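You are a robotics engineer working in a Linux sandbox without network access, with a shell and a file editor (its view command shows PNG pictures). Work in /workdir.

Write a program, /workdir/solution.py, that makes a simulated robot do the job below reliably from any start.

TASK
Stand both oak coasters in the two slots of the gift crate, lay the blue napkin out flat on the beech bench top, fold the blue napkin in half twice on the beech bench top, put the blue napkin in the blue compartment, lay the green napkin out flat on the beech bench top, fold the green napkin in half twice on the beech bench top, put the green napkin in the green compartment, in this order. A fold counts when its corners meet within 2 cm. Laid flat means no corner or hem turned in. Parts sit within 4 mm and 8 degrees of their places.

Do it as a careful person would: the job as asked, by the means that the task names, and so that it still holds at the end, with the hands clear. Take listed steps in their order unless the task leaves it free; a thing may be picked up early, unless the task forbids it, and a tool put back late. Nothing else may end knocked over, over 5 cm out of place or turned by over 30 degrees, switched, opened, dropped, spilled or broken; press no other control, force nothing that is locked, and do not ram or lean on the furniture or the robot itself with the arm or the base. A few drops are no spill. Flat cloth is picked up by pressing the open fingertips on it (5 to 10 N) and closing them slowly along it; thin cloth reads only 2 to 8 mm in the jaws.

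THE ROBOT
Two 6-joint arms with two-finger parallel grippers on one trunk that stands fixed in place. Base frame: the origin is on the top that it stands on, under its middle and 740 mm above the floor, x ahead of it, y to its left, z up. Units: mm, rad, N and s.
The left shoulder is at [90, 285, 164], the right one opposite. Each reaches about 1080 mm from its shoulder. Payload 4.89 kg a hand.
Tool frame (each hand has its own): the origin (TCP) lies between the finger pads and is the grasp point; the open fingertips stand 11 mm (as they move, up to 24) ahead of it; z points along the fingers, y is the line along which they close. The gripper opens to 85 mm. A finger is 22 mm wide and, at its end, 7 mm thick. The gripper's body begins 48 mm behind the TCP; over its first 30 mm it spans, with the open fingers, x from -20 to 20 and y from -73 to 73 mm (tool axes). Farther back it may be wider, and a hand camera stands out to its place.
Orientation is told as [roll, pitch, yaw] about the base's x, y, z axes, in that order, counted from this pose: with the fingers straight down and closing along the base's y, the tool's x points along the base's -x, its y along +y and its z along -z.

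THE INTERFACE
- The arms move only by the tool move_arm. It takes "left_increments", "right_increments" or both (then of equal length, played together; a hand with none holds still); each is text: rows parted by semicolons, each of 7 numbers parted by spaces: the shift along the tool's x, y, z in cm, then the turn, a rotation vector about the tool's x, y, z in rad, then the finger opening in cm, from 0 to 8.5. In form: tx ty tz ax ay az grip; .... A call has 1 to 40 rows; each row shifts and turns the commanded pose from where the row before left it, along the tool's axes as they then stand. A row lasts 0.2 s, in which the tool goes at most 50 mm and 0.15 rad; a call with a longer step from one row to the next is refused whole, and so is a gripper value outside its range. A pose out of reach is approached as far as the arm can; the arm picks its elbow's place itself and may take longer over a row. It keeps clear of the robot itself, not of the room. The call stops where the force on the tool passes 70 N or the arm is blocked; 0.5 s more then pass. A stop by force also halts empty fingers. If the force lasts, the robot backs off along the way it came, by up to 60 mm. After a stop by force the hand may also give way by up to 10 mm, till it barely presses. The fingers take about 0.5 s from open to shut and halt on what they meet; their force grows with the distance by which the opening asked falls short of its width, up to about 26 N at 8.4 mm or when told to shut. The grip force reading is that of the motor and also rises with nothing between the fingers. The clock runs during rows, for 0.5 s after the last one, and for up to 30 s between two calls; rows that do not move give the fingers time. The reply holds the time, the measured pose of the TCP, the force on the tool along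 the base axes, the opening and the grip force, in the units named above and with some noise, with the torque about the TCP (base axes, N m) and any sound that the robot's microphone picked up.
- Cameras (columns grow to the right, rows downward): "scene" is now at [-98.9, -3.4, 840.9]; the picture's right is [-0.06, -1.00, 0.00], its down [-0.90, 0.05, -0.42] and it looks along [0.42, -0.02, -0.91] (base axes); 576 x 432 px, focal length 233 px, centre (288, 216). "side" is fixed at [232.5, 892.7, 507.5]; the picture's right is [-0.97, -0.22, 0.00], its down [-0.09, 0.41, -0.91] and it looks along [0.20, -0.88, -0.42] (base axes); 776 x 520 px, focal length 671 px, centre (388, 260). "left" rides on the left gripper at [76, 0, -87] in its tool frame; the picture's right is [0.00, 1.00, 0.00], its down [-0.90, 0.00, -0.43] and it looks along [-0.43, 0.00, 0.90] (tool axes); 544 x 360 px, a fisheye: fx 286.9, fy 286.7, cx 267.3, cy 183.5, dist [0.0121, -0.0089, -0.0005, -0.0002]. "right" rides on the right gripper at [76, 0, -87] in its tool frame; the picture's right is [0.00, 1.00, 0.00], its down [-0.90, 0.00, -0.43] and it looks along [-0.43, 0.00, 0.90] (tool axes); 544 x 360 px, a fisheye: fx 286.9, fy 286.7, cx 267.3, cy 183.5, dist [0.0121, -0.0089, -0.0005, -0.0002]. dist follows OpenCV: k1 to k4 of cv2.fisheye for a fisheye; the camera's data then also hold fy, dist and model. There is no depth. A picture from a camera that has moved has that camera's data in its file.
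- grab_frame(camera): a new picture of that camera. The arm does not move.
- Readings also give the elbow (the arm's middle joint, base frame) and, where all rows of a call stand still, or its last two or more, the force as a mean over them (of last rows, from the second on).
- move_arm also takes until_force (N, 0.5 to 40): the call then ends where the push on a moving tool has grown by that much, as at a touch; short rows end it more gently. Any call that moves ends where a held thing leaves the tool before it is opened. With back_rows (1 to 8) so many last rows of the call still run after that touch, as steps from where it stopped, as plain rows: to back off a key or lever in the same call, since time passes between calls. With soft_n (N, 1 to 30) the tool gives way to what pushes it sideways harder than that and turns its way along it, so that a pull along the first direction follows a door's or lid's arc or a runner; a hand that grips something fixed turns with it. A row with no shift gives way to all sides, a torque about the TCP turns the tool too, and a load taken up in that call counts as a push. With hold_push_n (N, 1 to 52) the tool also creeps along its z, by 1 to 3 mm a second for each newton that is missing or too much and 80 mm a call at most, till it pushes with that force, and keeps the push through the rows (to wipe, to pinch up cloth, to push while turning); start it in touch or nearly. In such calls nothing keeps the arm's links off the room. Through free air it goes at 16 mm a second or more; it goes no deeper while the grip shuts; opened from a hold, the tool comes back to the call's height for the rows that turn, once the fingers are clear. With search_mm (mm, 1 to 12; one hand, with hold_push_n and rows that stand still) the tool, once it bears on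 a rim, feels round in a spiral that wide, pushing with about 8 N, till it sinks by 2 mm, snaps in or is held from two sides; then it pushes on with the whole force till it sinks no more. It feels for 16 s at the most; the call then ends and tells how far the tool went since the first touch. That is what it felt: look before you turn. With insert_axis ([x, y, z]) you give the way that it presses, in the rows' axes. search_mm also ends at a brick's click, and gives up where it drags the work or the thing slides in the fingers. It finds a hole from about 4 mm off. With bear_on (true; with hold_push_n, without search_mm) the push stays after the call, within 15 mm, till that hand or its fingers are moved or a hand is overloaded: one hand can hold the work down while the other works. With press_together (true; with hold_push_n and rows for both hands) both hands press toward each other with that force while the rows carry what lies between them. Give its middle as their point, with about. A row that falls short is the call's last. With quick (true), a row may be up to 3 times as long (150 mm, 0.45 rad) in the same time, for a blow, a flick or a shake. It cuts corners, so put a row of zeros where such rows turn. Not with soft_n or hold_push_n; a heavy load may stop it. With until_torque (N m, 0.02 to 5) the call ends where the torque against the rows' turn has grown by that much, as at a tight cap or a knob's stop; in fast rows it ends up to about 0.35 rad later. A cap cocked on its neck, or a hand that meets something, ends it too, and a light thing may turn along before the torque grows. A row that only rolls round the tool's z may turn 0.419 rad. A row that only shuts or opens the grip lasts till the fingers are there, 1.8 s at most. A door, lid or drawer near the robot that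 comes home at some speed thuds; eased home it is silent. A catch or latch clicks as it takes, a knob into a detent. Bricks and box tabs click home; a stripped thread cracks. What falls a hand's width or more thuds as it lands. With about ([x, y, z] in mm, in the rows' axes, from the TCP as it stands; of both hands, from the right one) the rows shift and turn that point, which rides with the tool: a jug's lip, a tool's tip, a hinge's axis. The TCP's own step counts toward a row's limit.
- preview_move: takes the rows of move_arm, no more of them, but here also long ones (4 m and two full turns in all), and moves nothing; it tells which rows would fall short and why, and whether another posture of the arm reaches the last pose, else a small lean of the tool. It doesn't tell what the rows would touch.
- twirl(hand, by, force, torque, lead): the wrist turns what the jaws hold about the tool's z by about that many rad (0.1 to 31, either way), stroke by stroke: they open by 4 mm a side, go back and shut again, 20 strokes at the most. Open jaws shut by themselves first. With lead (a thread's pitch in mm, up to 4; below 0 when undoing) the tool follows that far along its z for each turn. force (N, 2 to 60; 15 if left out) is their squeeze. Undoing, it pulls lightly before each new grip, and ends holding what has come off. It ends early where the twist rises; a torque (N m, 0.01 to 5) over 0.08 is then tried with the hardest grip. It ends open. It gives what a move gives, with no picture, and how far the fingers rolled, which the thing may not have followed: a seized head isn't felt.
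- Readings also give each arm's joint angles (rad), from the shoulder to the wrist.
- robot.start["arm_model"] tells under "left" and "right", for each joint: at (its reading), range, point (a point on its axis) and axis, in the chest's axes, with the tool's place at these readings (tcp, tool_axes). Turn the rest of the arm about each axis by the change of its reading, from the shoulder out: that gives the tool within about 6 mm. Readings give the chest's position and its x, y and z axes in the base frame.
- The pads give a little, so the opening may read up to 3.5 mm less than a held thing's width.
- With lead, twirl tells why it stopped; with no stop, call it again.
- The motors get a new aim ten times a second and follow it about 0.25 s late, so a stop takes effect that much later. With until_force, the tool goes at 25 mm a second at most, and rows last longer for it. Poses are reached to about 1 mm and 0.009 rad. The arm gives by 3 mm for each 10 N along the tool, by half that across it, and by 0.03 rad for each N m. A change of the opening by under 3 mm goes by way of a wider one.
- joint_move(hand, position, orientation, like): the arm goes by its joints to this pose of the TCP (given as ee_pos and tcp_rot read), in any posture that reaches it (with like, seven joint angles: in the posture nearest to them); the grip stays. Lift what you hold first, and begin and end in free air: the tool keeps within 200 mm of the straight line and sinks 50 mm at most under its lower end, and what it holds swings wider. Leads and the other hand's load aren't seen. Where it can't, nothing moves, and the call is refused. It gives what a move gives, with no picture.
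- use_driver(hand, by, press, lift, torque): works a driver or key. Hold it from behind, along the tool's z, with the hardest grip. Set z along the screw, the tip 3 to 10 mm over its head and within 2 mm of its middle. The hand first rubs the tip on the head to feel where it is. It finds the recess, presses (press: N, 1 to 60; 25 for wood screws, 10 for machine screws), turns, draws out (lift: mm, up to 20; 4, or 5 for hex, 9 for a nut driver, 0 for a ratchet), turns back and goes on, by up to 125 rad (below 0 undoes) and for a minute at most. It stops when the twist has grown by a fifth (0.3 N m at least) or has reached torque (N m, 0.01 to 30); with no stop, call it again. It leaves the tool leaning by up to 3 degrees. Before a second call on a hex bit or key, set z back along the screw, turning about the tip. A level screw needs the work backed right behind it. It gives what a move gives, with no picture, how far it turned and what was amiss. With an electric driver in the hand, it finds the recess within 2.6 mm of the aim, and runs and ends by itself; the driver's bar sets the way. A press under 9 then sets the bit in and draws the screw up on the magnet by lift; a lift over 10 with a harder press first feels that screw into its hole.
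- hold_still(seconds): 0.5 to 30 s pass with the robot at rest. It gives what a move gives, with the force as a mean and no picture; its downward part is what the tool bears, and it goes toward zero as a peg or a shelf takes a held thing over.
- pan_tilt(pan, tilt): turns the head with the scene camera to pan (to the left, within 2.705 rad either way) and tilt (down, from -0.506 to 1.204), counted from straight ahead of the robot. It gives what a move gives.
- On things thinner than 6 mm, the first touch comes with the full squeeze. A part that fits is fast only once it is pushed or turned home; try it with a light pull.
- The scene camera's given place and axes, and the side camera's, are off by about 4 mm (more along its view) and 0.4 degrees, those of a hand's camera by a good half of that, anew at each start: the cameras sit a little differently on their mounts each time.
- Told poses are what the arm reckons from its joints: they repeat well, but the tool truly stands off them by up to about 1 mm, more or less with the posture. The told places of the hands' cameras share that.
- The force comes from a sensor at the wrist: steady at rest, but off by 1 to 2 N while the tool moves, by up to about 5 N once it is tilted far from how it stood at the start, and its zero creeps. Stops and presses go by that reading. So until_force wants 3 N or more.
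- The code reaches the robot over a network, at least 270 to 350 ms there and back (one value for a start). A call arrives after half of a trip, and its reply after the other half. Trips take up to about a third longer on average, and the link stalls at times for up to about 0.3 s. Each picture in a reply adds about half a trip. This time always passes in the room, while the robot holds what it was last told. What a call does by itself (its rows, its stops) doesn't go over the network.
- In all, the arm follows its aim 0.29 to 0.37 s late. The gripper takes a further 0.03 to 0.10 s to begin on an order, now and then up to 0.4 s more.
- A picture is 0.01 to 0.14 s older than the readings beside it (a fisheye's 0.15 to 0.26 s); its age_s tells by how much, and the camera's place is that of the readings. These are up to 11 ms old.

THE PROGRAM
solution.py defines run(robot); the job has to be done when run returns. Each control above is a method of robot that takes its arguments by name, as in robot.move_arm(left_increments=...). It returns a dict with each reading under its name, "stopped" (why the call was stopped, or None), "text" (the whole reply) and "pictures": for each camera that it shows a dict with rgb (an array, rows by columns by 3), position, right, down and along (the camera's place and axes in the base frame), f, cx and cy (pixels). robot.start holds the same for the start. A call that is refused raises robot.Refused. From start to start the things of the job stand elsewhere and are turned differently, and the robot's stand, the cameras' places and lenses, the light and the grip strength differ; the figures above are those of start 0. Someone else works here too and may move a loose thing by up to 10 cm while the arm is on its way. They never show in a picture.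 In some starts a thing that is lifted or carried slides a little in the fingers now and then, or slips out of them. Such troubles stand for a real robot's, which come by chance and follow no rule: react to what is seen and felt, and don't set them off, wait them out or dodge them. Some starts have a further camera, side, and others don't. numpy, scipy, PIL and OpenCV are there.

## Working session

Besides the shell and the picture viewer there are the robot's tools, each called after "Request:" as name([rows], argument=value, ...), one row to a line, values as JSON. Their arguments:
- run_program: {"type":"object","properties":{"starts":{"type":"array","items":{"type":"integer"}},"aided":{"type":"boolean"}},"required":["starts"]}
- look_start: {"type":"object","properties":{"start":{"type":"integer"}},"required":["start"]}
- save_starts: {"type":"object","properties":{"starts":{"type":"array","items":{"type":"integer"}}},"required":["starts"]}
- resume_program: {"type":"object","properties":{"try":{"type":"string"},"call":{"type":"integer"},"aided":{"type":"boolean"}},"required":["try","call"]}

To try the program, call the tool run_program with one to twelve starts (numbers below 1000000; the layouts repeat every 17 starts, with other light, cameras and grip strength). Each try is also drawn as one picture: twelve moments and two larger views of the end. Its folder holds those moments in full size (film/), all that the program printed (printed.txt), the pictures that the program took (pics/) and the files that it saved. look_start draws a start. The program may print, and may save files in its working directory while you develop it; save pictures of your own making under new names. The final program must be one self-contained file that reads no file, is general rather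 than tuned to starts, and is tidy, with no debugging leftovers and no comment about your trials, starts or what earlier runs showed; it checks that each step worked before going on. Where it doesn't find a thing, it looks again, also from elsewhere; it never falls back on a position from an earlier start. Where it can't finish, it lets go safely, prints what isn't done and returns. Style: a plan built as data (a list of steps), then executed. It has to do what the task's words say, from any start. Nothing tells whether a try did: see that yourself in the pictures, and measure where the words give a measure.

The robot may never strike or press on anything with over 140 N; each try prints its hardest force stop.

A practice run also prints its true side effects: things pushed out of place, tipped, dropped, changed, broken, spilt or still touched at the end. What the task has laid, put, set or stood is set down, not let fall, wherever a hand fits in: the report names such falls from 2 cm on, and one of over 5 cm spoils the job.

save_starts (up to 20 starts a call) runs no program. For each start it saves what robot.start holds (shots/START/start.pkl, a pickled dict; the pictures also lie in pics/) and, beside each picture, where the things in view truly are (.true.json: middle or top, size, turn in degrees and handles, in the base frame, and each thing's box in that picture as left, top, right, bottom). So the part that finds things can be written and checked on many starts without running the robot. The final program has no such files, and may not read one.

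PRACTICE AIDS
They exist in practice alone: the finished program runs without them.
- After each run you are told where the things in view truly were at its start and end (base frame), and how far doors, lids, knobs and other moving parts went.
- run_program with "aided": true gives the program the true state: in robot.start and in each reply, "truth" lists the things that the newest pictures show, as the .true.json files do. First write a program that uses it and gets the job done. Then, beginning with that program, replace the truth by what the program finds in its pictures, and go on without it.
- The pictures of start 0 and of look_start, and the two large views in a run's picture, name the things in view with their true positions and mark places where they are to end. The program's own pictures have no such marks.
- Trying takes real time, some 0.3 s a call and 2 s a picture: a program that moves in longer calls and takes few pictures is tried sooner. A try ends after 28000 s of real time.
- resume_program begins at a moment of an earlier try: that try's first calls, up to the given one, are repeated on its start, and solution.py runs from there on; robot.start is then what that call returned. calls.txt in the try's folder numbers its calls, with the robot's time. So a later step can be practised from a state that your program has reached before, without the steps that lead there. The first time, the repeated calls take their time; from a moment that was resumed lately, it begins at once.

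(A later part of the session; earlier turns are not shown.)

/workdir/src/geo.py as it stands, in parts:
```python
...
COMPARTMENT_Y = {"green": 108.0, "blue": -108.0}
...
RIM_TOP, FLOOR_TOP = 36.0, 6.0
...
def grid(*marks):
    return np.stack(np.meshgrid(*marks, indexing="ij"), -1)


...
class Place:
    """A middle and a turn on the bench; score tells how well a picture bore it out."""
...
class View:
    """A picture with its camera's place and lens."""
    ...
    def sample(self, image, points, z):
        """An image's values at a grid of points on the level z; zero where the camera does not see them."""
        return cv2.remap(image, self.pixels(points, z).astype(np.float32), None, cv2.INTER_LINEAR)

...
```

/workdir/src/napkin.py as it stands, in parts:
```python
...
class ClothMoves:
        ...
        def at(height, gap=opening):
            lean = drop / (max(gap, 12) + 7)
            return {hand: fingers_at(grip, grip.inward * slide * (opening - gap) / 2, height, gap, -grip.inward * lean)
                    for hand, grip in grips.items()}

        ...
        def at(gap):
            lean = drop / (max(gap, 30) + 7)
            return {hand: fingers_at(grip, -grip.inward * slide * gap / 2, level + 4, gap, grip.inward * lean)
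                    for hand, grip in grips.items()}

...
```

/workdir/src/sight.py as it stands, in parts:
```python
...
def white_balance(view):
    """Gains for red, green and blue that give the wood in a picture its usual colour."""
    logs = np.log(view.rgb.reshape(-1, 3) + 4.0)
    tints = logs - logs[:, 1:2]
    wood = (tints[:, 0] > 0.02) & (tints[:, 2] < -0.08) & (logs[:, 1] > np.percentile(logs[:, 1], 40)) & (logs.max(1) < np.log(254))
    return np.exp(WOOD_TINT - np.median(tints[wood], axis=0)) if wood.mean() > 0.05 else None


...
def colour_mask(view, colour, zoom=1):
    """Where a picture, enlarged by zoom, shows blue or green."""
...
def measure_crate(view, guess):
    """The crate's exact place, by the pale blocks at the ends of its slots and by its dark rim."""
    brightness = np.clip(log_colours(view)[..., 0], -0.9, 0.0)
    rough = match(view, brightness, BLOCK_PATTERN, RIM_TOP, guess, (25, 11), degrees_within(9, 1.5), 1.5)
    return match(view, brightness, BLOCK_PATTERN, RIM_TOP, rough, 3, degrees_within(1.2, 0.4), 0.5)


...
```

```bash
cd /workdir; sed -i "s/acts=\[\]$/acts=[]; fl=''; col='?'/" tools/flat1.py; python3 tools/flat1.py 047 055 | sed 's/  */ /g; s/\[ /[/g'; ls runs | grep -E "^0(49|5[0-4])" | tr '\n' ' '
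```

```text
047 100 b SHmk true [250 250 253 251] dd 15 z [1 4 1 3] | 0.98 [2. 4. 4. 2.] | NT-NB [10 1 4] FT-FB [10 14 -3] **
047 100 g SHm true [249 256 255 252] dd 7 z [3 9 4 1] | 1.00 [3. 2. 4. 4.] | NT-NB [3 -1 9] FT-FB [-2 3 0] 
047 101 b SHmk true [243 255 253 258] dd 8 z [1 1 1 1] | 0.95 [6. 6. 1. 5.] | NT-NB [4 -3 1] FT-FB [4 2 5] 
047 101 g SHmHm true [241 232 251 231] dd 1 z [2 9 1 7] | 0.91 [4. 13. 13. 2.] | NT-NB [11 -1 8] FT-FB [-8 -17 7] **
047 102 b SHmk true [246 251 254 253] dd 13 z [1 3 1 3] | 1.00 [5. 3. 3. 5.] | NT-NB [3 1 4] FT-FB [-1 2 10] 
047 102 g SHm true [249 244 255 244] dd 22 z [1 1 2 1] | 0.98 [8. 5. 5. 8.] | NT-NB [15 3 2] FT-FB [7 0 0] **
047 103 b SHm true [250 253 256 251] dd 6 z [1 1 1 9] | 0.99 [3. 2. 2. 3.] | NT-NB [3 1 1] FT-FB [-1 0 10] 
047 103 g SHmk true [243 249 253 251] dd 7 z [1 1 1 13] | 0.97 [4. 2. 4. 4.] | NT-NB [3 1 0] FT-FB [-6 -5 15] 
047 104 b SHm true [248 253 254 252] dd 19 z [1 2 1 1] | 0.95 [1. 1. 4. 4.] | NT-NB [8 -11 1] FT-FB [8 -2 0] **
047 104 g SHm true [248 252 255 251] dd 13 z [1 1 1 1] | 0.96 [2. 5. 5. 3.] | NT-NB [9 2 -2] FT-FB [4 -2 0] 
047 105 b SHmHm true [226 252 248 242] dd 29 z [3 1 2 1] | 1.01 [15. 2. 4. 15.] | NT-NB [17 -18 1] FT-FB [6 -10 -7] **
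047 105 g SSHmk true [241 251 250 248] dd 14 z [1 1 1 12] | 1.00 [5. 5. 2. 5.] | NT-NB [2 18 3] FT-FB [-12 7 14] **
047 106 b SHHm true [245 253 246 252] dd 11 z [7 1 1 1] | 0.97 [4. 4. 5. 5.] | NT-NB [8 3 8] FT-FB [9 2 0] 
047 106 g SHmkk true [246 245 253 248] dd 13 z [1 16 1 15] | 0.99 [4. 4. 7. 7.] | NT-NB [6 -11 18] FT-FB [-3 0 18] 
047 107 b SHm true [253 254 257 245] dd 1 z [1 4 1 1] | 1.01 [4. 4. 4. 2.] | NT-NB [3 -1 3] FT-FB [-5 0 1] 
047 96 b SHmkHm true [253 254 251 251] dd -1 z [1 1 2 2] | 1.01 [6. 4. 4. 6.] | NT-NB [3 5 2] FT-FB [-1 0 3] 
047 96 g SHSH true [206 231 232 235] dd -46 z [14 4 4 12] | 0.91 [18. 18. 8. 8.] | NT-NB [-42 29 1] FT-FB [-36 13 9] **
047 97 b SHm true [249 253 251 250] dd 14 z [1 6 1 5] | 0.97 [4. 4. 2. 3.] | NT-NB [6 -6 4] FT-FB [2 1 9] 
047 97 g SHmk true [245 253 255 255] dd 10 z [1 6 1 13] | 0.98 [1. 2. 2. 1.] | NT-NB [6 -1 5] FT-FB [-1 1 14] 
047 98 b SHm true [253 248 250 248] dd 7 z [3 3 1 1] | 0.98 [8. 8. 4. 4.] | NT-NB [4 2 4] FT-FB [1 13 2] **
047 98 g SHHmkkH true [252 223 254 246] dd 1 z [1 4 9 8] | 0.94 [8. 1. 1. 8.] | NT-NB [17 9 3] FT-FB [7 -34 11] **
047 99 b SHmHmH true [221 255 253 251] dd 1 z [1 1 4 1] | 0.89 [3. 8. 8. 2.] | NT-NB [-10 31 1] FT-FB [-11 -4 3] **
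055 120 b SSHmmHm true [245 255 250 248] dd 6 z [10 6 6 6] | [242.9 243.5 246.9 246.1] [349.8 342.7] 0.96 [5. 1. 1. 5.] | NT-NB [10 -6 7] FT-FB [4 -1 4] 
055 121 b SHHm true [248 251 251 248] dd 8 z [1 9 1 1] | [241.6 246.5 245.2 243.5] [342.4 348.3] 0.95 [3. 3. 3. 3.] | NT-NB [0 4 5] FT-FB [-3 -2 0] 
055 121 g SHmm true [249 254 255 246] dd 13 z [1 1 1 1] | [248.2 249.3 236.9 241.3] [352.3 337.3] 0.95 [3. 5. 5. 1.] | NT-NB [10 1 2] FT-FB [3 1 1] 
055 122 b SHm true [250 252 251 251] dd 7 z [2 9 1 3] | [246.7 253.6 250.1 251.5] [351.4 357.1] 1.01 [5. 5. 4. 1.] | NT-NB [-3 3 11] FT-FB [-7 -9 5] 
055 122 g SSSHmkm true [247 245 250 246] dd 13 z [1 1 2 15] | [248.2 247.3 255.6 250.4] [363.9 344. ] 1.00 [5. 5. 4. 3.] | NT-NB [5 3 1] FT-FB [-2 5 18] 
055 123 b SHm true [253 255 243 250] dd 2 z [1 3 1 1] | [247.8 252.5 245.1 244.5] [348.5 351.4] 0.99 [5. 7. 7. 6.] | NT-NB [-17 1 0] FT-FB [-8 -74 0] **
055 123 b SHmHSHmk true [242 250 251 250] dd 3 z [4 1 1 14] | [248.7 252.6 249.4 240.6] [345.2 355.6] 0.98 [4. 4. 3. 4.] | NT-NB [-11 30 3] FT-FB [-19 3 18] **
055 124 b SHm true [252 256 256 246] dd 9 z [1 1 1 1] | [241.2 250.6 249. 248.2] [345.5 353.7] 0.98 [1. 5. 5. 3.] | NT-NB [6 -1 1] FT-FB [-1 7 2] 
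055 124 g SHSHmkm true [243 248 252 246] dd 17 z [1 1 1 8] | [245.3 247.8 249.6 240.4] [337.9 356.9] 0.96 [5. 5. 5. 5.] | NT-NB [0 9 1] FT-FB [0 -5 5] 
055 125 b SHm true [251 252 256 246] dd 5 z [1 1 1 1] | [240.1 246.7 248.8 246.5] [343.1 351.2] 0.96 [4. 4. 2. 1.] | NT-NB [-4 2 0] FT-FB [-9 -15 0] **
055 125 g SHmkkm true [246 251 250 253] dd -2 z [1 8 5 10] | [241.5 243.6 249.5 247.8] [346.3 348.3] 0.97 [5. 5. 3. 3.] | NT-NB [-1 -2 7] FT-FB [-4 -2 11] 
055 126 b SHmkmHm true [247 248 252 256] dd -3 z [10 1 1 1] | [246.3 250.1 244.5 249.3] [347.9 352.2] 0.98 [4. 4. 3. 2.] | NT-NB [1 -6 0] FT-FB [3 0 1] 
055 126 g SHmkm true [245 248 253 250] dd 10 z [1 1 1 13] | [249. 249. 245.7 241.9] [357.9 338.7] 0.96 [5. 5. 2. 3.] | NT-NB [3 0 1] FT-FB [1 1 13] 
055 127 b SHm true [254 255 256 245] dd 3 z [1 2 1 6] | [241.2 249.6 249.6 248.7] [348.5 350.8] 0.98 [1. 3. 3. 2.] | NT-NB [3 0 2] FT-FB [-5 -3 7] 
055 127 g SHmm true [250 247 253 247] dd 4 z [1 11 1 1] | [248.4 243.1 239.7 245.5] [348.6 342. ] 0.95 [3. 10. 10. 3.] | NT-NB [10 6 13] FT-FB [3 -3 0] 
055 128 b SHm true [251 254 253 251] dd -1 z [1 1 1 1] | [244.7 248.3 244.7 243.3] [346.4 347.3] 0.97 [4. 4. 4. 4.] | NT-NB [-8 12 0] FT-FB [-8 -2 0] **
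055 128 g SHmkkmHmm true [239 255 252 235] dd 24 z [1 1 5 3] | [246.5 246.7 249. 239.1] [344.3 349.6] 0.96 [5. 3. 3. 5.] | NT-NB [23 -8 2] FT-FB [6 3 1] **
055 129 b SHHmkkHmkk true [248 255 256 245] dd 9 z [1 20 1 1] | [245.5 249. 249.9 250.6] [352.5 351.1] 0.98 [2. 2. 3. 3.] | NT-NB [14 4 23] FT-FB [1 -1 2] **
055 130 b SHm true [250 255 257 244] dd 4 z [1 3 1 1] | [244.5 251.6 253. 248.4] [350.1 355.2] 0.99 [4. 4. 4. 2.] | NT-NB [3 3 4] FT-FB [-7 -3 3] 
055 130 g SHm true [250 243 252 246] dd -4 z [8 1 1 9] | [247. 248.3 250.3 247.5] [344.1 357.9] 0.99 [3. 3. 8. 8.] | NT-NB [3 0 3] FT-FB [-4 -9 10] 
055 131 b SHmk true [247 252 258 247] dd 9 z [1 1 1 5] | [244.9 250.2 252.8 243.1] [342.9 357.7] 0.98 [4. 4. 4. 4.] | NT-NB [5 1 1] FT-FB [-3 0 8] 
055 131 g SHmHHSHmkm true [248 244 253 244] dd 17 z [1 2 1 9] | [246.2 248.3 247.4 243.3] [337.5 358.7] 0.97 [5. 5. 4. 4.] | NT-NB [13 -5 4] FT-FB [1 1 16] **
049_start108 049_start109 049_start110 049_start111 049_start112 049_start113 049_start114 049_start115 049_start116 049_start117 049_start118 049_start119 050_start108 050_start109 050_start110 051_start108 051_start109 051_start110 051_start111 051_start112 051_start113 052_start0 052_start1 052_start2 052_start3 053_start4 053_start5 053_start6 053_start7 054_start0 054_start1 054_start2 054_start7 
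```

```bash
cd /workdir; for s in 121 122 124 125 126 127 128 130 131; do grep -B1 -E "^T (quartered|moved)" runs/055_start$s/log.txt | grep -v "^--" | paste - - | sed -E 's/seen area ([0-9.]+) quad .* sides (\[[^]]*\]) dents (\[[^]]*\]) t .*,([0-9.]+)\)\]\tT/\1 \2 \3 top \4/; s/ open.*//' | sed "s/^/$s /" | awk '{g=$NF; if (g<60) print}' ; done | sed 's/  */ /g' | sort -k1,1 | awk '{print $NF, $0}' | sort -n | cut -d' ' -f2-; cat src/bench.py | sed -n 75,124p; cat src/devrun.py
```

```text
130 0.25 [126. 124. 129. 128.] [3. 6. 6. 2.] top 17.0 quartered [[351,-72,6],[353,-78,3],[350,-77,1],[345,-78,1]] gap 10
124 0.23 [123. 109. 123. 120.] [3. 2. 2. 2.] top 22.0 moved [[348,-37,15],[351,-39,11],[352,-39,3],[352,-39,5]] gap 13
131 0.25 [127. 124. 123. 127.] [2. 2. 2. 2.] top 15.0 quartered [[356,-79,6],[359,-78,5],[348,-79,1],[347,-80,1]] gap 13
126 0.25 [128. 127. 124. 123.] [5. 5. 4. 4.] top 14.0 quartered [[373,-60,10],[370,-68,10],[367,-71,1],[369,-69,1]] gap 15
124 0.26 [128. 126. 129. 124.] [2. 4. 7. 7.] top 13.0 quartered [[364,-58,7],[366,-62,7],[366,-73,1],[369,-68,1]] gap 16
130 0.25 [126. 125. 125. 130.] [3. 3. 2. 3.] top 17.0 quartered [[370,71,17],[372,76,13],[367,74,2],[369,69,9]] gap 16
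130 0.25 [127. 123. 123. 120.] [2. 2. 2. 1.] top 20.0 moved [[356,-44,7],[368,-44,5],[371,-44,1],[367,-44,2]] gap 16
130 0.25 [127. 124. 124. 120.] [2. 2. 2. 2.] top 21.0 moved [[343,-45,6],[358,-41,5],[357,-48,1],[354,-47,2]] gap 16
124 0.20 [143. 124. 123. 63.] [12. 12. 3. 3.] top 27.0 moved [[329,-33,6],[330,-37,5],[344,-40,1],[341,-39,3]] gap 17
124 0.22 [125. 119. 125. 105.] [2. 2. 3. 3.] top 21.0 moved [[355,-34,6],[356,-39,6],[372,-39,1],[368,-39,3]] gap 18
124 0.25 [127. 126. 123. 125.] [3. 6. 6. 3.] top 17.0 quartered [[347,-82,17],[352,-81,11],[350,-73,2],[350,-78,3]] gap 18
130 0.24 [116. 124. 123. 126.] [2. 2. 2. 3.] top 24.0 moved [[341,43,13],[352,44,13],[355,44,1],[350,41,11]] gap 18
130 0.24 [118. 125. 125. 125.] [2. 5. 5. 2.] top 22.0 moved [[354,43,14],[365,44,16],[367,44,1],[360,44,12]] gap 18
122 0.22 [107. 127. 115. 125.] [6. 6. 3. 4.] top 23.0 moved [[323,-50,8],[324,-48,19],[334,-50,1],[334,-47,13]] gap 21
125 0.24 [123. 112. 130. 124.] [ 6. 6. 10. 10.] top 26.0 moved [[352,-51,8],[361,-46,7],[357,-30,1],[347,-41,1]] gap 23
121 0.25 [115. 132. 135. 125.] [ 1. 12. 12. 8.] top 23.0 moved [[349,-40,4],[351,-64,1],[342,-45,1],[341,-48,1]] gap 24
122 0.24 [127. 111. 131. 119.] [4. 7. 7. 3.] top 21.0 moved [[337,-46,7],[337,-44,18],[353,-39,1],[349,-41,12]] gap 24
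125 0.23 [113. 130. 115. 123.] [6. 8. 8. 7.] top 28.0 moved [[338,-57,7],[350,-54,8],[352,-38,1],[337,-53,1]] gap 24
127 0.26 [120. 131. 136. 128.] [ 1. 15. 15. 3.] top 19.0 quartered [[348,-68,18],[358,-81,1],[347,-68,1],[345,-71,2]] gap 24
122 0.26 [124. 127. 134. 123.] [1. 9. 9. 3.] top 22.0 moved [[352,-34,7],[350,-31,18],[367,-24,1],[364,-26,12]] gap 25
125 0.25 [124. 128. 126. 122.] [1. 7. 7. 1.] top 15.0 quartered [[338,80,10],[350,79,7],[361,75,1],[359,73,9]] gap 25
125 0.26 [125. 126. 130. 131.] [ 2. 5. 10. 10.] top 16.0 quartered [[363,-73,7],[366,-70,4],[361,-49,1],[351,-66,1]] gap 25
122 0.25 [136. 124. 118. 126.] [6. 6. 9. 9.] top 27.0 quartered [[353,-74,14],[375,-75,1],[373,-65,1],[365,-75,1]] gap 26
122 0.26 [131. 132. 125. 126.] [9. 9. 4. 4.] top 23.0 quartered [[356,-72,15],[338,-73,12],[361,-70,1],[362,-69,13]] gap 26
121 0.23 [112. 142. 115. 119.] [ 4. 14. 14. 6.] top 31.0 moved [[351,-37,5],[355,-63,1],[353,-45,1],[351,-47,1]] gap 27
127 0.24 [124. 125. 127. 119.] [3. 3. 9. 9.] top 21.0 moved [[345,-38,17],[368,-43,3],[354,-43,1],[353,-43,2]] gap 27
130 0.23 [109. 134. 116. 120.] [7. 7. 3. 7.] top 34.0 moved [[342,28,15],[353,31,17],[363,37,1],[343,18,10]] gap 29
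131 0.27 [125. 137. 134. 124.] [ 5. 14. 14. 4.] top 20.0 quartered [[334,84,20],[325,73,14],[347,69,6],[354,70,12]] gap 29
122 0.25 [130. 126. 118. 128.] [ 8. 10. 10. 5.] top 31.0 moved [[345,-47,14],[363,-44,2],[373,-38,1],[363,-37,2]] gap 32
127 0.21 [125. 115. 124. 100.] [6. 6. 6. 4.] top 24.0 moved [[332,-42,17],[354,-47,3],[362,-39,1],[341,-47,2]] gap 34
127 0.23 [113. 125. 116. 126.] [2. 4. 4. 2.] top 24.0 moved [[320,32,24],[339,45,1],[342,44,1],[342,42,2]] gap 34
122 0.25 [132. 130. 121. 117.] [ 5. 5. 10. 10.] top 36.0 moved [[335,-47,13],[352,-44,2],[367,-40,1],[352,-39,2]] gap 35
128 0.26 [135. 120. 131. 125.] [9. 9. 5. 3.] top 19.0 quartered [[353,-66,16],[368,-63,6],[344,-72,1],[334,-72,2]] gap 35
127 0.24 [116. 127. 119. 126.] [2. 5. 5. 2.] top 24.0 moved [[332,31,24],[351,45,1],[357,43,1],[356,41,2]] gap 36
127 0.24 [121. 129. 128. 119.] [3. 9. 9. 4.] top 23.0 moved [[347,13,23],[370,21,2],[371,22,1],[376,13,2]] gap 36
128 0.26 [146. 119. 125. 122.] [11. 11. 6. 6.] top 22.0 moved [[329,-68,22],[362,-65,6],[338,-75,1],[328,-74,2]] gap 37
121 0.26 [131. 121. 133. 124.] [2. 2. 2. 2.] top 22.0 quartered [[367,-46,4],[373,-81,3],[352,-80,1],[350,-82,1]] gap 40
127 0.25 [127. 125. 124. 122.] [5. 5. 5. 5.] top 32.0 quartered [[343,46,32],[360,80,1],[364,77,1],[365,76,1]] gap 49
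    def check_camera(self):
        """Finds how far the left hand's camera is off: its error turns with the hand, the crate does not."""
        from_behind, from_before = self.look_at_crate(-np.pi), self.look_at_crate()
        error = (from_before.middle - from_behind.middle) / 2
        log("camera error", error)  #dev
        if length(error) < 12:
            self.camera_error = self.arms.aim["left"].axes.T @ np.r_[error, 0]
            self.camera_checked = True

    def note_backgrounds(self):
        """Takes the pictures against which a napkin shows up later: in its compartment and hanging in the air."""
        self.look_at_crate()
        self.bare_floors = {colour: self.floor_brightness(colour) for colour in COMPARTMENT_Y}
        for taker in HANDS:
            self.arms.route({OTHER[taker]: hang_pose(OTHER[taker]).but(grip=OPEN), taker: halfway(taker)},
                            {taker: lookout(taker)})
            self.backdrops[taker] = self.look(taker)
            self.arms.route({taker: halfway(taker)})
        self.arms.route({hand: parked(hand) for hand in HANDS})

    def crate_colour(self, xs, ys):
        """The colour of a part of the crate's top in the last look at it."""
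        colours = self.crate_view.sample(log_colours(self.crate_view), self.crate.at(grid(xs, ys)), RIM_TOP)
        return np.median(colours, axis=(0, 1))

    def compartment(self, colour):
        return Place(self.crate.at([0, COMPARTMENT_Y[colour]]), self.crate.yaw)

    def floor_brightness(self, colour):
        points = self.compartment(colour).at(FLOOR_POINTS)
        return self.crate_view.sample(log_colours(self.crate_view)[..., 0], points, FLOOR_TOP + 4)

    def contents(self, colour):
        """An outline for cloth that darkens a compartment's floor in the last look at the crate; None if it is bare."""
        if np.median(self.floor_brightness(colour) - self.bare_floors[colour]) > -0.1:
            return None
        corners = self.compartment(colour).at(np.array([[1, 1], [-1, 1], [-1, -1], [1, -1]]) * SIDE / 4)
        return Outline(np.vstack([np.linspace(a, b, 60) for a, b in sides(corners)]))

    def has_room(self, hand, point, yaw, opening):
        """Whether an upright hand reaches down to a point, clear of the crate's walls and of the coasters."""
        frame = Place(point, yaw)
        fingers = frame.at(grid([-13, 13], np.linspace(-1, 1, 5) * (opening / 2 + 9)))
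        body = frame.at([(-100, 0), (-76, -25), (-76, 25), (-50, 0), *grid([-20, 20], [-73, -36, 0, 36, 73]).reshape(-1, 2)])
        within = any(np.abs(self.compartment(colour).local(fingers)).max() < COMPARTMENT - 5 for colour in COMPARTMENT_Y)
        return (length(point - ARM_BASE[hand]) > 262 and 70 < point[0] < 660 and length(point) > 108
                and OUTWARD[hand] * point[1] > -25 - 0.8 * point[0] and abs(yaw - mid_yaw(hand, point)) < 2.9
                and (within or self.crate.clearance(fingers, CRATE) > 4)
                and self.crate.clearance(body, (52, 30)) > 0
                and all(place.clearance(fingers, half) > 0 for place, half in self.obstacles))
def dev_start(arms, bench, plan): return 0
plain_run = run
def run(robot):
    st = start_no()
    VAR.update(limit=1100, press2=9.0, end=35.0, pin=[8.0, 14.0][st % 2],
               tips=[[(0, 30, 0.0), (0.7, 40, np.pi / 2)], [(0, 40, np.pi / 2), (0.7, 30, 0.0)], [(0, 16, np.pi / 2), (0.7, 22, 0.0)]][st % 3])
    log(VAR)
    try: plain_run(Counting(robot))
    except Exception: log("CRASH", traceback.format_exc()[-900:]); print("crash")
```

```bash
cd /workdir; cp src/napkin.py src_old/napkin_055b.py; sed -n '/^def colour_mask/,/^class Outline/p;/^def patches/,/^def silhouette/p' src/sight.py; sed -n 1,74p src/bench.py; cat tools/build.py
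```

```text
def colour_mask(view, colour, zoom=1):
    """Where a picture, enlarged by zoom, shows blue or green."""
    smooth = cv2.GaussianBlur(view.rgb.astype(np.float32), (0, 0), 0.7)
    r, g, b = cv2.split(cv2.resize(smooth, None, fx=zoom, fy=zoom, interpolation=cv2.INTER_LINEAR))
    if colour == "blue":
        mask = (b > 1.1 * r + 4) & (b > 1.03 * g + 2)
    else:
        mask = (g > r + 2) & (g > 1.12 * b + 3)
    return cv2.morphologyEx(mask.astype(np.uint8), cv2.MORPH_OPEN, np.ones((3, 3), np.uint8))


def contours_of(mask):
    contours, _ = cv2.findContours(mask, cv2.RETR_EXTERNAL, cv2.CHAIN_APPROX_NONE)
    return [contour for contour in contours if len(contour) > 40]


# A convex corner of an outline; doubt is near 0 for a crisp right angle.
Corner = namedtuple("Corner", "index tip inward doubt")


class Outline:
def patches(view, mask, colour, z):
    """Outlines of the parts of a colour mask, at twice the picture's size, that lie at height z; teal is not blue."""
    blueness, found = log_colours(view)[..., 2], []
    for contour in contours_of(mask):
        filled = cv2.drawContours(np.zeros_like(mask), [contour], 0, 1, -1)[::2, ::2] > 0
        points = view.on_level((contour[:, 0] - 0.5) / 2, z)
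        if filled.any() and np.abs(points).max() < 1200 and (colour != "blue" or np.median(blueness[filled]) > 0.41):
            found.append(Outline(points))
    return [outline for outline in found if outline.area > 2500]


def silhouette(view, backdrop, colour):
from motion import *  #src
from sight import *  #src
# ---------------------------------------------------------------- the bench

FLOOR_POINTS = grid(*[np.linspace(-60, 60, 41)] * 2)


def hang_pose(holder, yaw=0.0):
    """Where a hand holds a napkin up for the other one."""
    return Pose([345.0, 160.0 * OUTWARD[holder], 540.0], turned(yaw), 0)


def lookout(taker):
    """From where a hand looks at the napkin that the other one holds up."""
    yaw = halfway(taker).yaw(taker)
    return Pose([*(hang_pose(OTHER[taker]).pos[:2] - 175 * heading(yaw)), 315], turned(yaw, -1.15), OPEN)


class Bench:
    """What the cameras have told of the bench and the crate."""

    def __init__(self, arms):
        self.arms = arms
        self.camera_error = np.zeros(3)  # of the left hand's camera, in its tool's axes
        self.camera_checked = False
        self.gains = {}  # of each hand's camera, against its colour cast
        self.crate = self.crate_view = None
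        self.obstacles = []  # low things that the fingers keep off, each a place and half its size
        self.bare_floors = {}
        self.backdrops = {}

    def look(self, camera):
        view = View(self.arms.robot.grab_frame(camera=camera)["pictures"][camera])  #final
        view = snap(self.arms, camera)  #dev
        if camera == "left":
            view.pos -= self.arms.aim["left"].axes @ self.camera_error
        if camera in HANDS and self.gains.get(camera) is None and view.axes[2, 2] < -0.85:
            self.gains[camera] = white_balance(view)
            log("gains", camera, None if self.gains[camera] is None else self.gains[camera].round(2).tolist())  #dev
        if self.gains.get(camera) is not None:
            view.rgb = np.where(view.rgb.max(-1, keepdims=True) < 252, view.rgb * self.gains[camera], view.rgb)
        return view

    def search_crate(self):
        """The crate's rough place, as the head's camera sees it, or else the left hand's from high up."""
        for camera, pan in (("scene", None), ("scene", 0.0), ("left", None), ("scene", 0.5), ("scene", -0.5)):
            aside = {hand: parked(hand).but(grip=self.arms.aim[hand].grip) for hand in HANDS}
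            if camera == "left":
                self.arms.route(aside, {"left": Pose([480, -30, 380], turned(), aside["left"].grip)})
            if pan is not None:
                self.arms.route(aside)
                self.arms.robot.pan_tilt(pan=pan, tilt=1.15)
            crate = spot_crate(self.look(camera), Place([400, 0], 0), 400, degrees_within(180, 6))
            log("spot", crate.middle, crate.yaw, crate.score)  #dev
            if crate.score > 1.0:
                return crate
        raise Trouble("the crate is not to be seen")

    def look_at_crate(self, turn=0.0):
        """Finds the crate's exact place from above, with the left hand."""
        self.crate = self.crate or self.search_crate()
        for _ in range(4):
            guess, yaw = self.crate, self.crate.yaw + turn
            above = Pose([*(guess.middle + 15 * heading(yaw)), 200], turned(yaw), self.arms.aim["left"].grip)
            aside = parked("right").but(by=[0, min(guess.middle[1], 0), 0])
            self.arms.route({"left": above, "right": aside})
            self.crate_view = self.look("left")
            rough = spot_crate(self.crate_view, guess, 130, degrees_within(30, 5))
            self.crate = measure_crate(self.crate_view, rough) if rough.score > 0.9 else self.search_crate()
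            log("crate", self.crate.middle, "%.1f deg, scores %.2f %.2f" % (np.degrees(self.crate.yaw), rough.score, self.crate.score), "true", truth(self.arms, "plywood gift crate"))  #dev
            if rough.score > 0.9 and length(self.crate.middle - guess.middle) < 20:
                return self.crate
        raise Trouble("the crate could not be measured")

import sys,re
# build.py [final] [devrun file]: concatenates src into solution.py
final='final' in sys.argv
extra=[a for a in sys.argv[1:] if a.endswith('.py')]
def source(p): return open('/workdir/exp/common.py').read()+open(extra[0]).read() if p=='devrun' and extra else open('/workdir/src/%s.py'%p).read()
parts=['geo']+([] if final else ['dev'])+['motion','sight','bench','coasters','napkin','plan']
out=[]
for p in parts+([] if final else ['devrun']):
    lines=[]
    for l in source(p).rstrip('\n').split('\n'):
        if l.endswith('#src') or l.endswith('#dev' if final else '#final'): continue
        lines.append(re.sub(r'\s+#final$','',l))
    out.append('\n'.join(lines))
open('/workdir/solution.py','w').write('\n\n\n'.join(out)+'\n')
compile(open('/workdir/solution.py').read(),'solution.py','exec')
print('built',sum(o.count('\n')+3 for o in out),'lines')
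```

```bash
cd /workdir; cat > tools/over.py <<'E'
import sys,glob,json,re,numpy as np
sys.path.insert(0,'/workdir/src')
from sight import *
from PIL import Image
def load(f):
    d=json.load(open(f)); d['rgb']=np.array(Image.open(f[:-5]+'.png').convert('RGB')); return d
ims=[]
for r in sorted(glob.glob('/workdir/runs/%s_start*'%sys.argv[1])):
    for f in sorted(glob.glob(r+'/snaps/*lookatcrate_left.json'))[2:]:
        d=load(f); v=View(d); g=white_balance(v)
        if g is not None: v.rgb=np.where(v.rgb.max(-1,keepdims=True)<252,v.rgb*g,v.rgb)
        c=[t for t in d['truth'] if t['name']=='plywood gift crate'][0]
        crate=measure_crate(v,Place(np.array(c['centre'][:2]),0.0)); out=[]
        for col in ('blue','green'):
            home=Place(crate.at([0,COMPARTMENT_Y[col]]),crate.yaw); pts=grid(*[np.arange(-130.,131.,2.)]*2)
            m=v.sample(colour_mask(v,col),home.at(pts),RIM_TOP)
            out.append([int(4*m[np.abs(pts).max(-1)>e].sum()) for e in (86,89,92)])
        print(r[-3:],f.split('/')[-1][:3],out)
E
python3 tools/over.py 055
```

```text
120 004 [[6012, 5824, 5360], [3172, 3172, 3160]]
121 004 [[5936, 5808, 5360], [180, 180, 180]]
121 047 [[0, 0, 0], [176, 176, 176]]
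122 004 [[5540, 5488, 5304], [1052, 1052, 1052]]
122 042 [[0, 0, 0], [1100, 1100, 1100]]
123 004 [[5732, 5644, 5404], [3736, 3736, 3720]]
124 004 [[5916, 5804, 5428], [5120, 5088, 4752]]
124 043 [[0, 0, 0], [5108, 5076, 4748]]
125 004 [[6012, 5856, 5396], [2936, 2936, 2936]]
125 045 [[0, 0, 0], [3008, 3008, 3008]]
126 004 [[6048, 5924, 5472], [5972, 5888, 5476]]
126 051 [[5120, 4800, 4144], [6000, 5868, 5448]]
127 004 [[5932, 5804, 5352], [500, 500, 500]]
127 045 [[0, 0, 0], [504, 504, 504]]
128 004 [[5848, 5740, 5368], [2504, 2504, 2504]]
128 043 [[2128, 1832, 1236], [2456, 2456, 2456]]
129 004 [[5912, 5808, 5476], [232, 232, 232]]
130 004 [[5928, 5820, 5468], [3108, 3108, 3088]]
130 043 [[0, 0, 0], [3160, 3160, 3136]]
131 004 [[5892, 5784, 5444], [236, 236, 236]]
131 045 [[3036, 2688, 2000], [256, 256, 256]]
```

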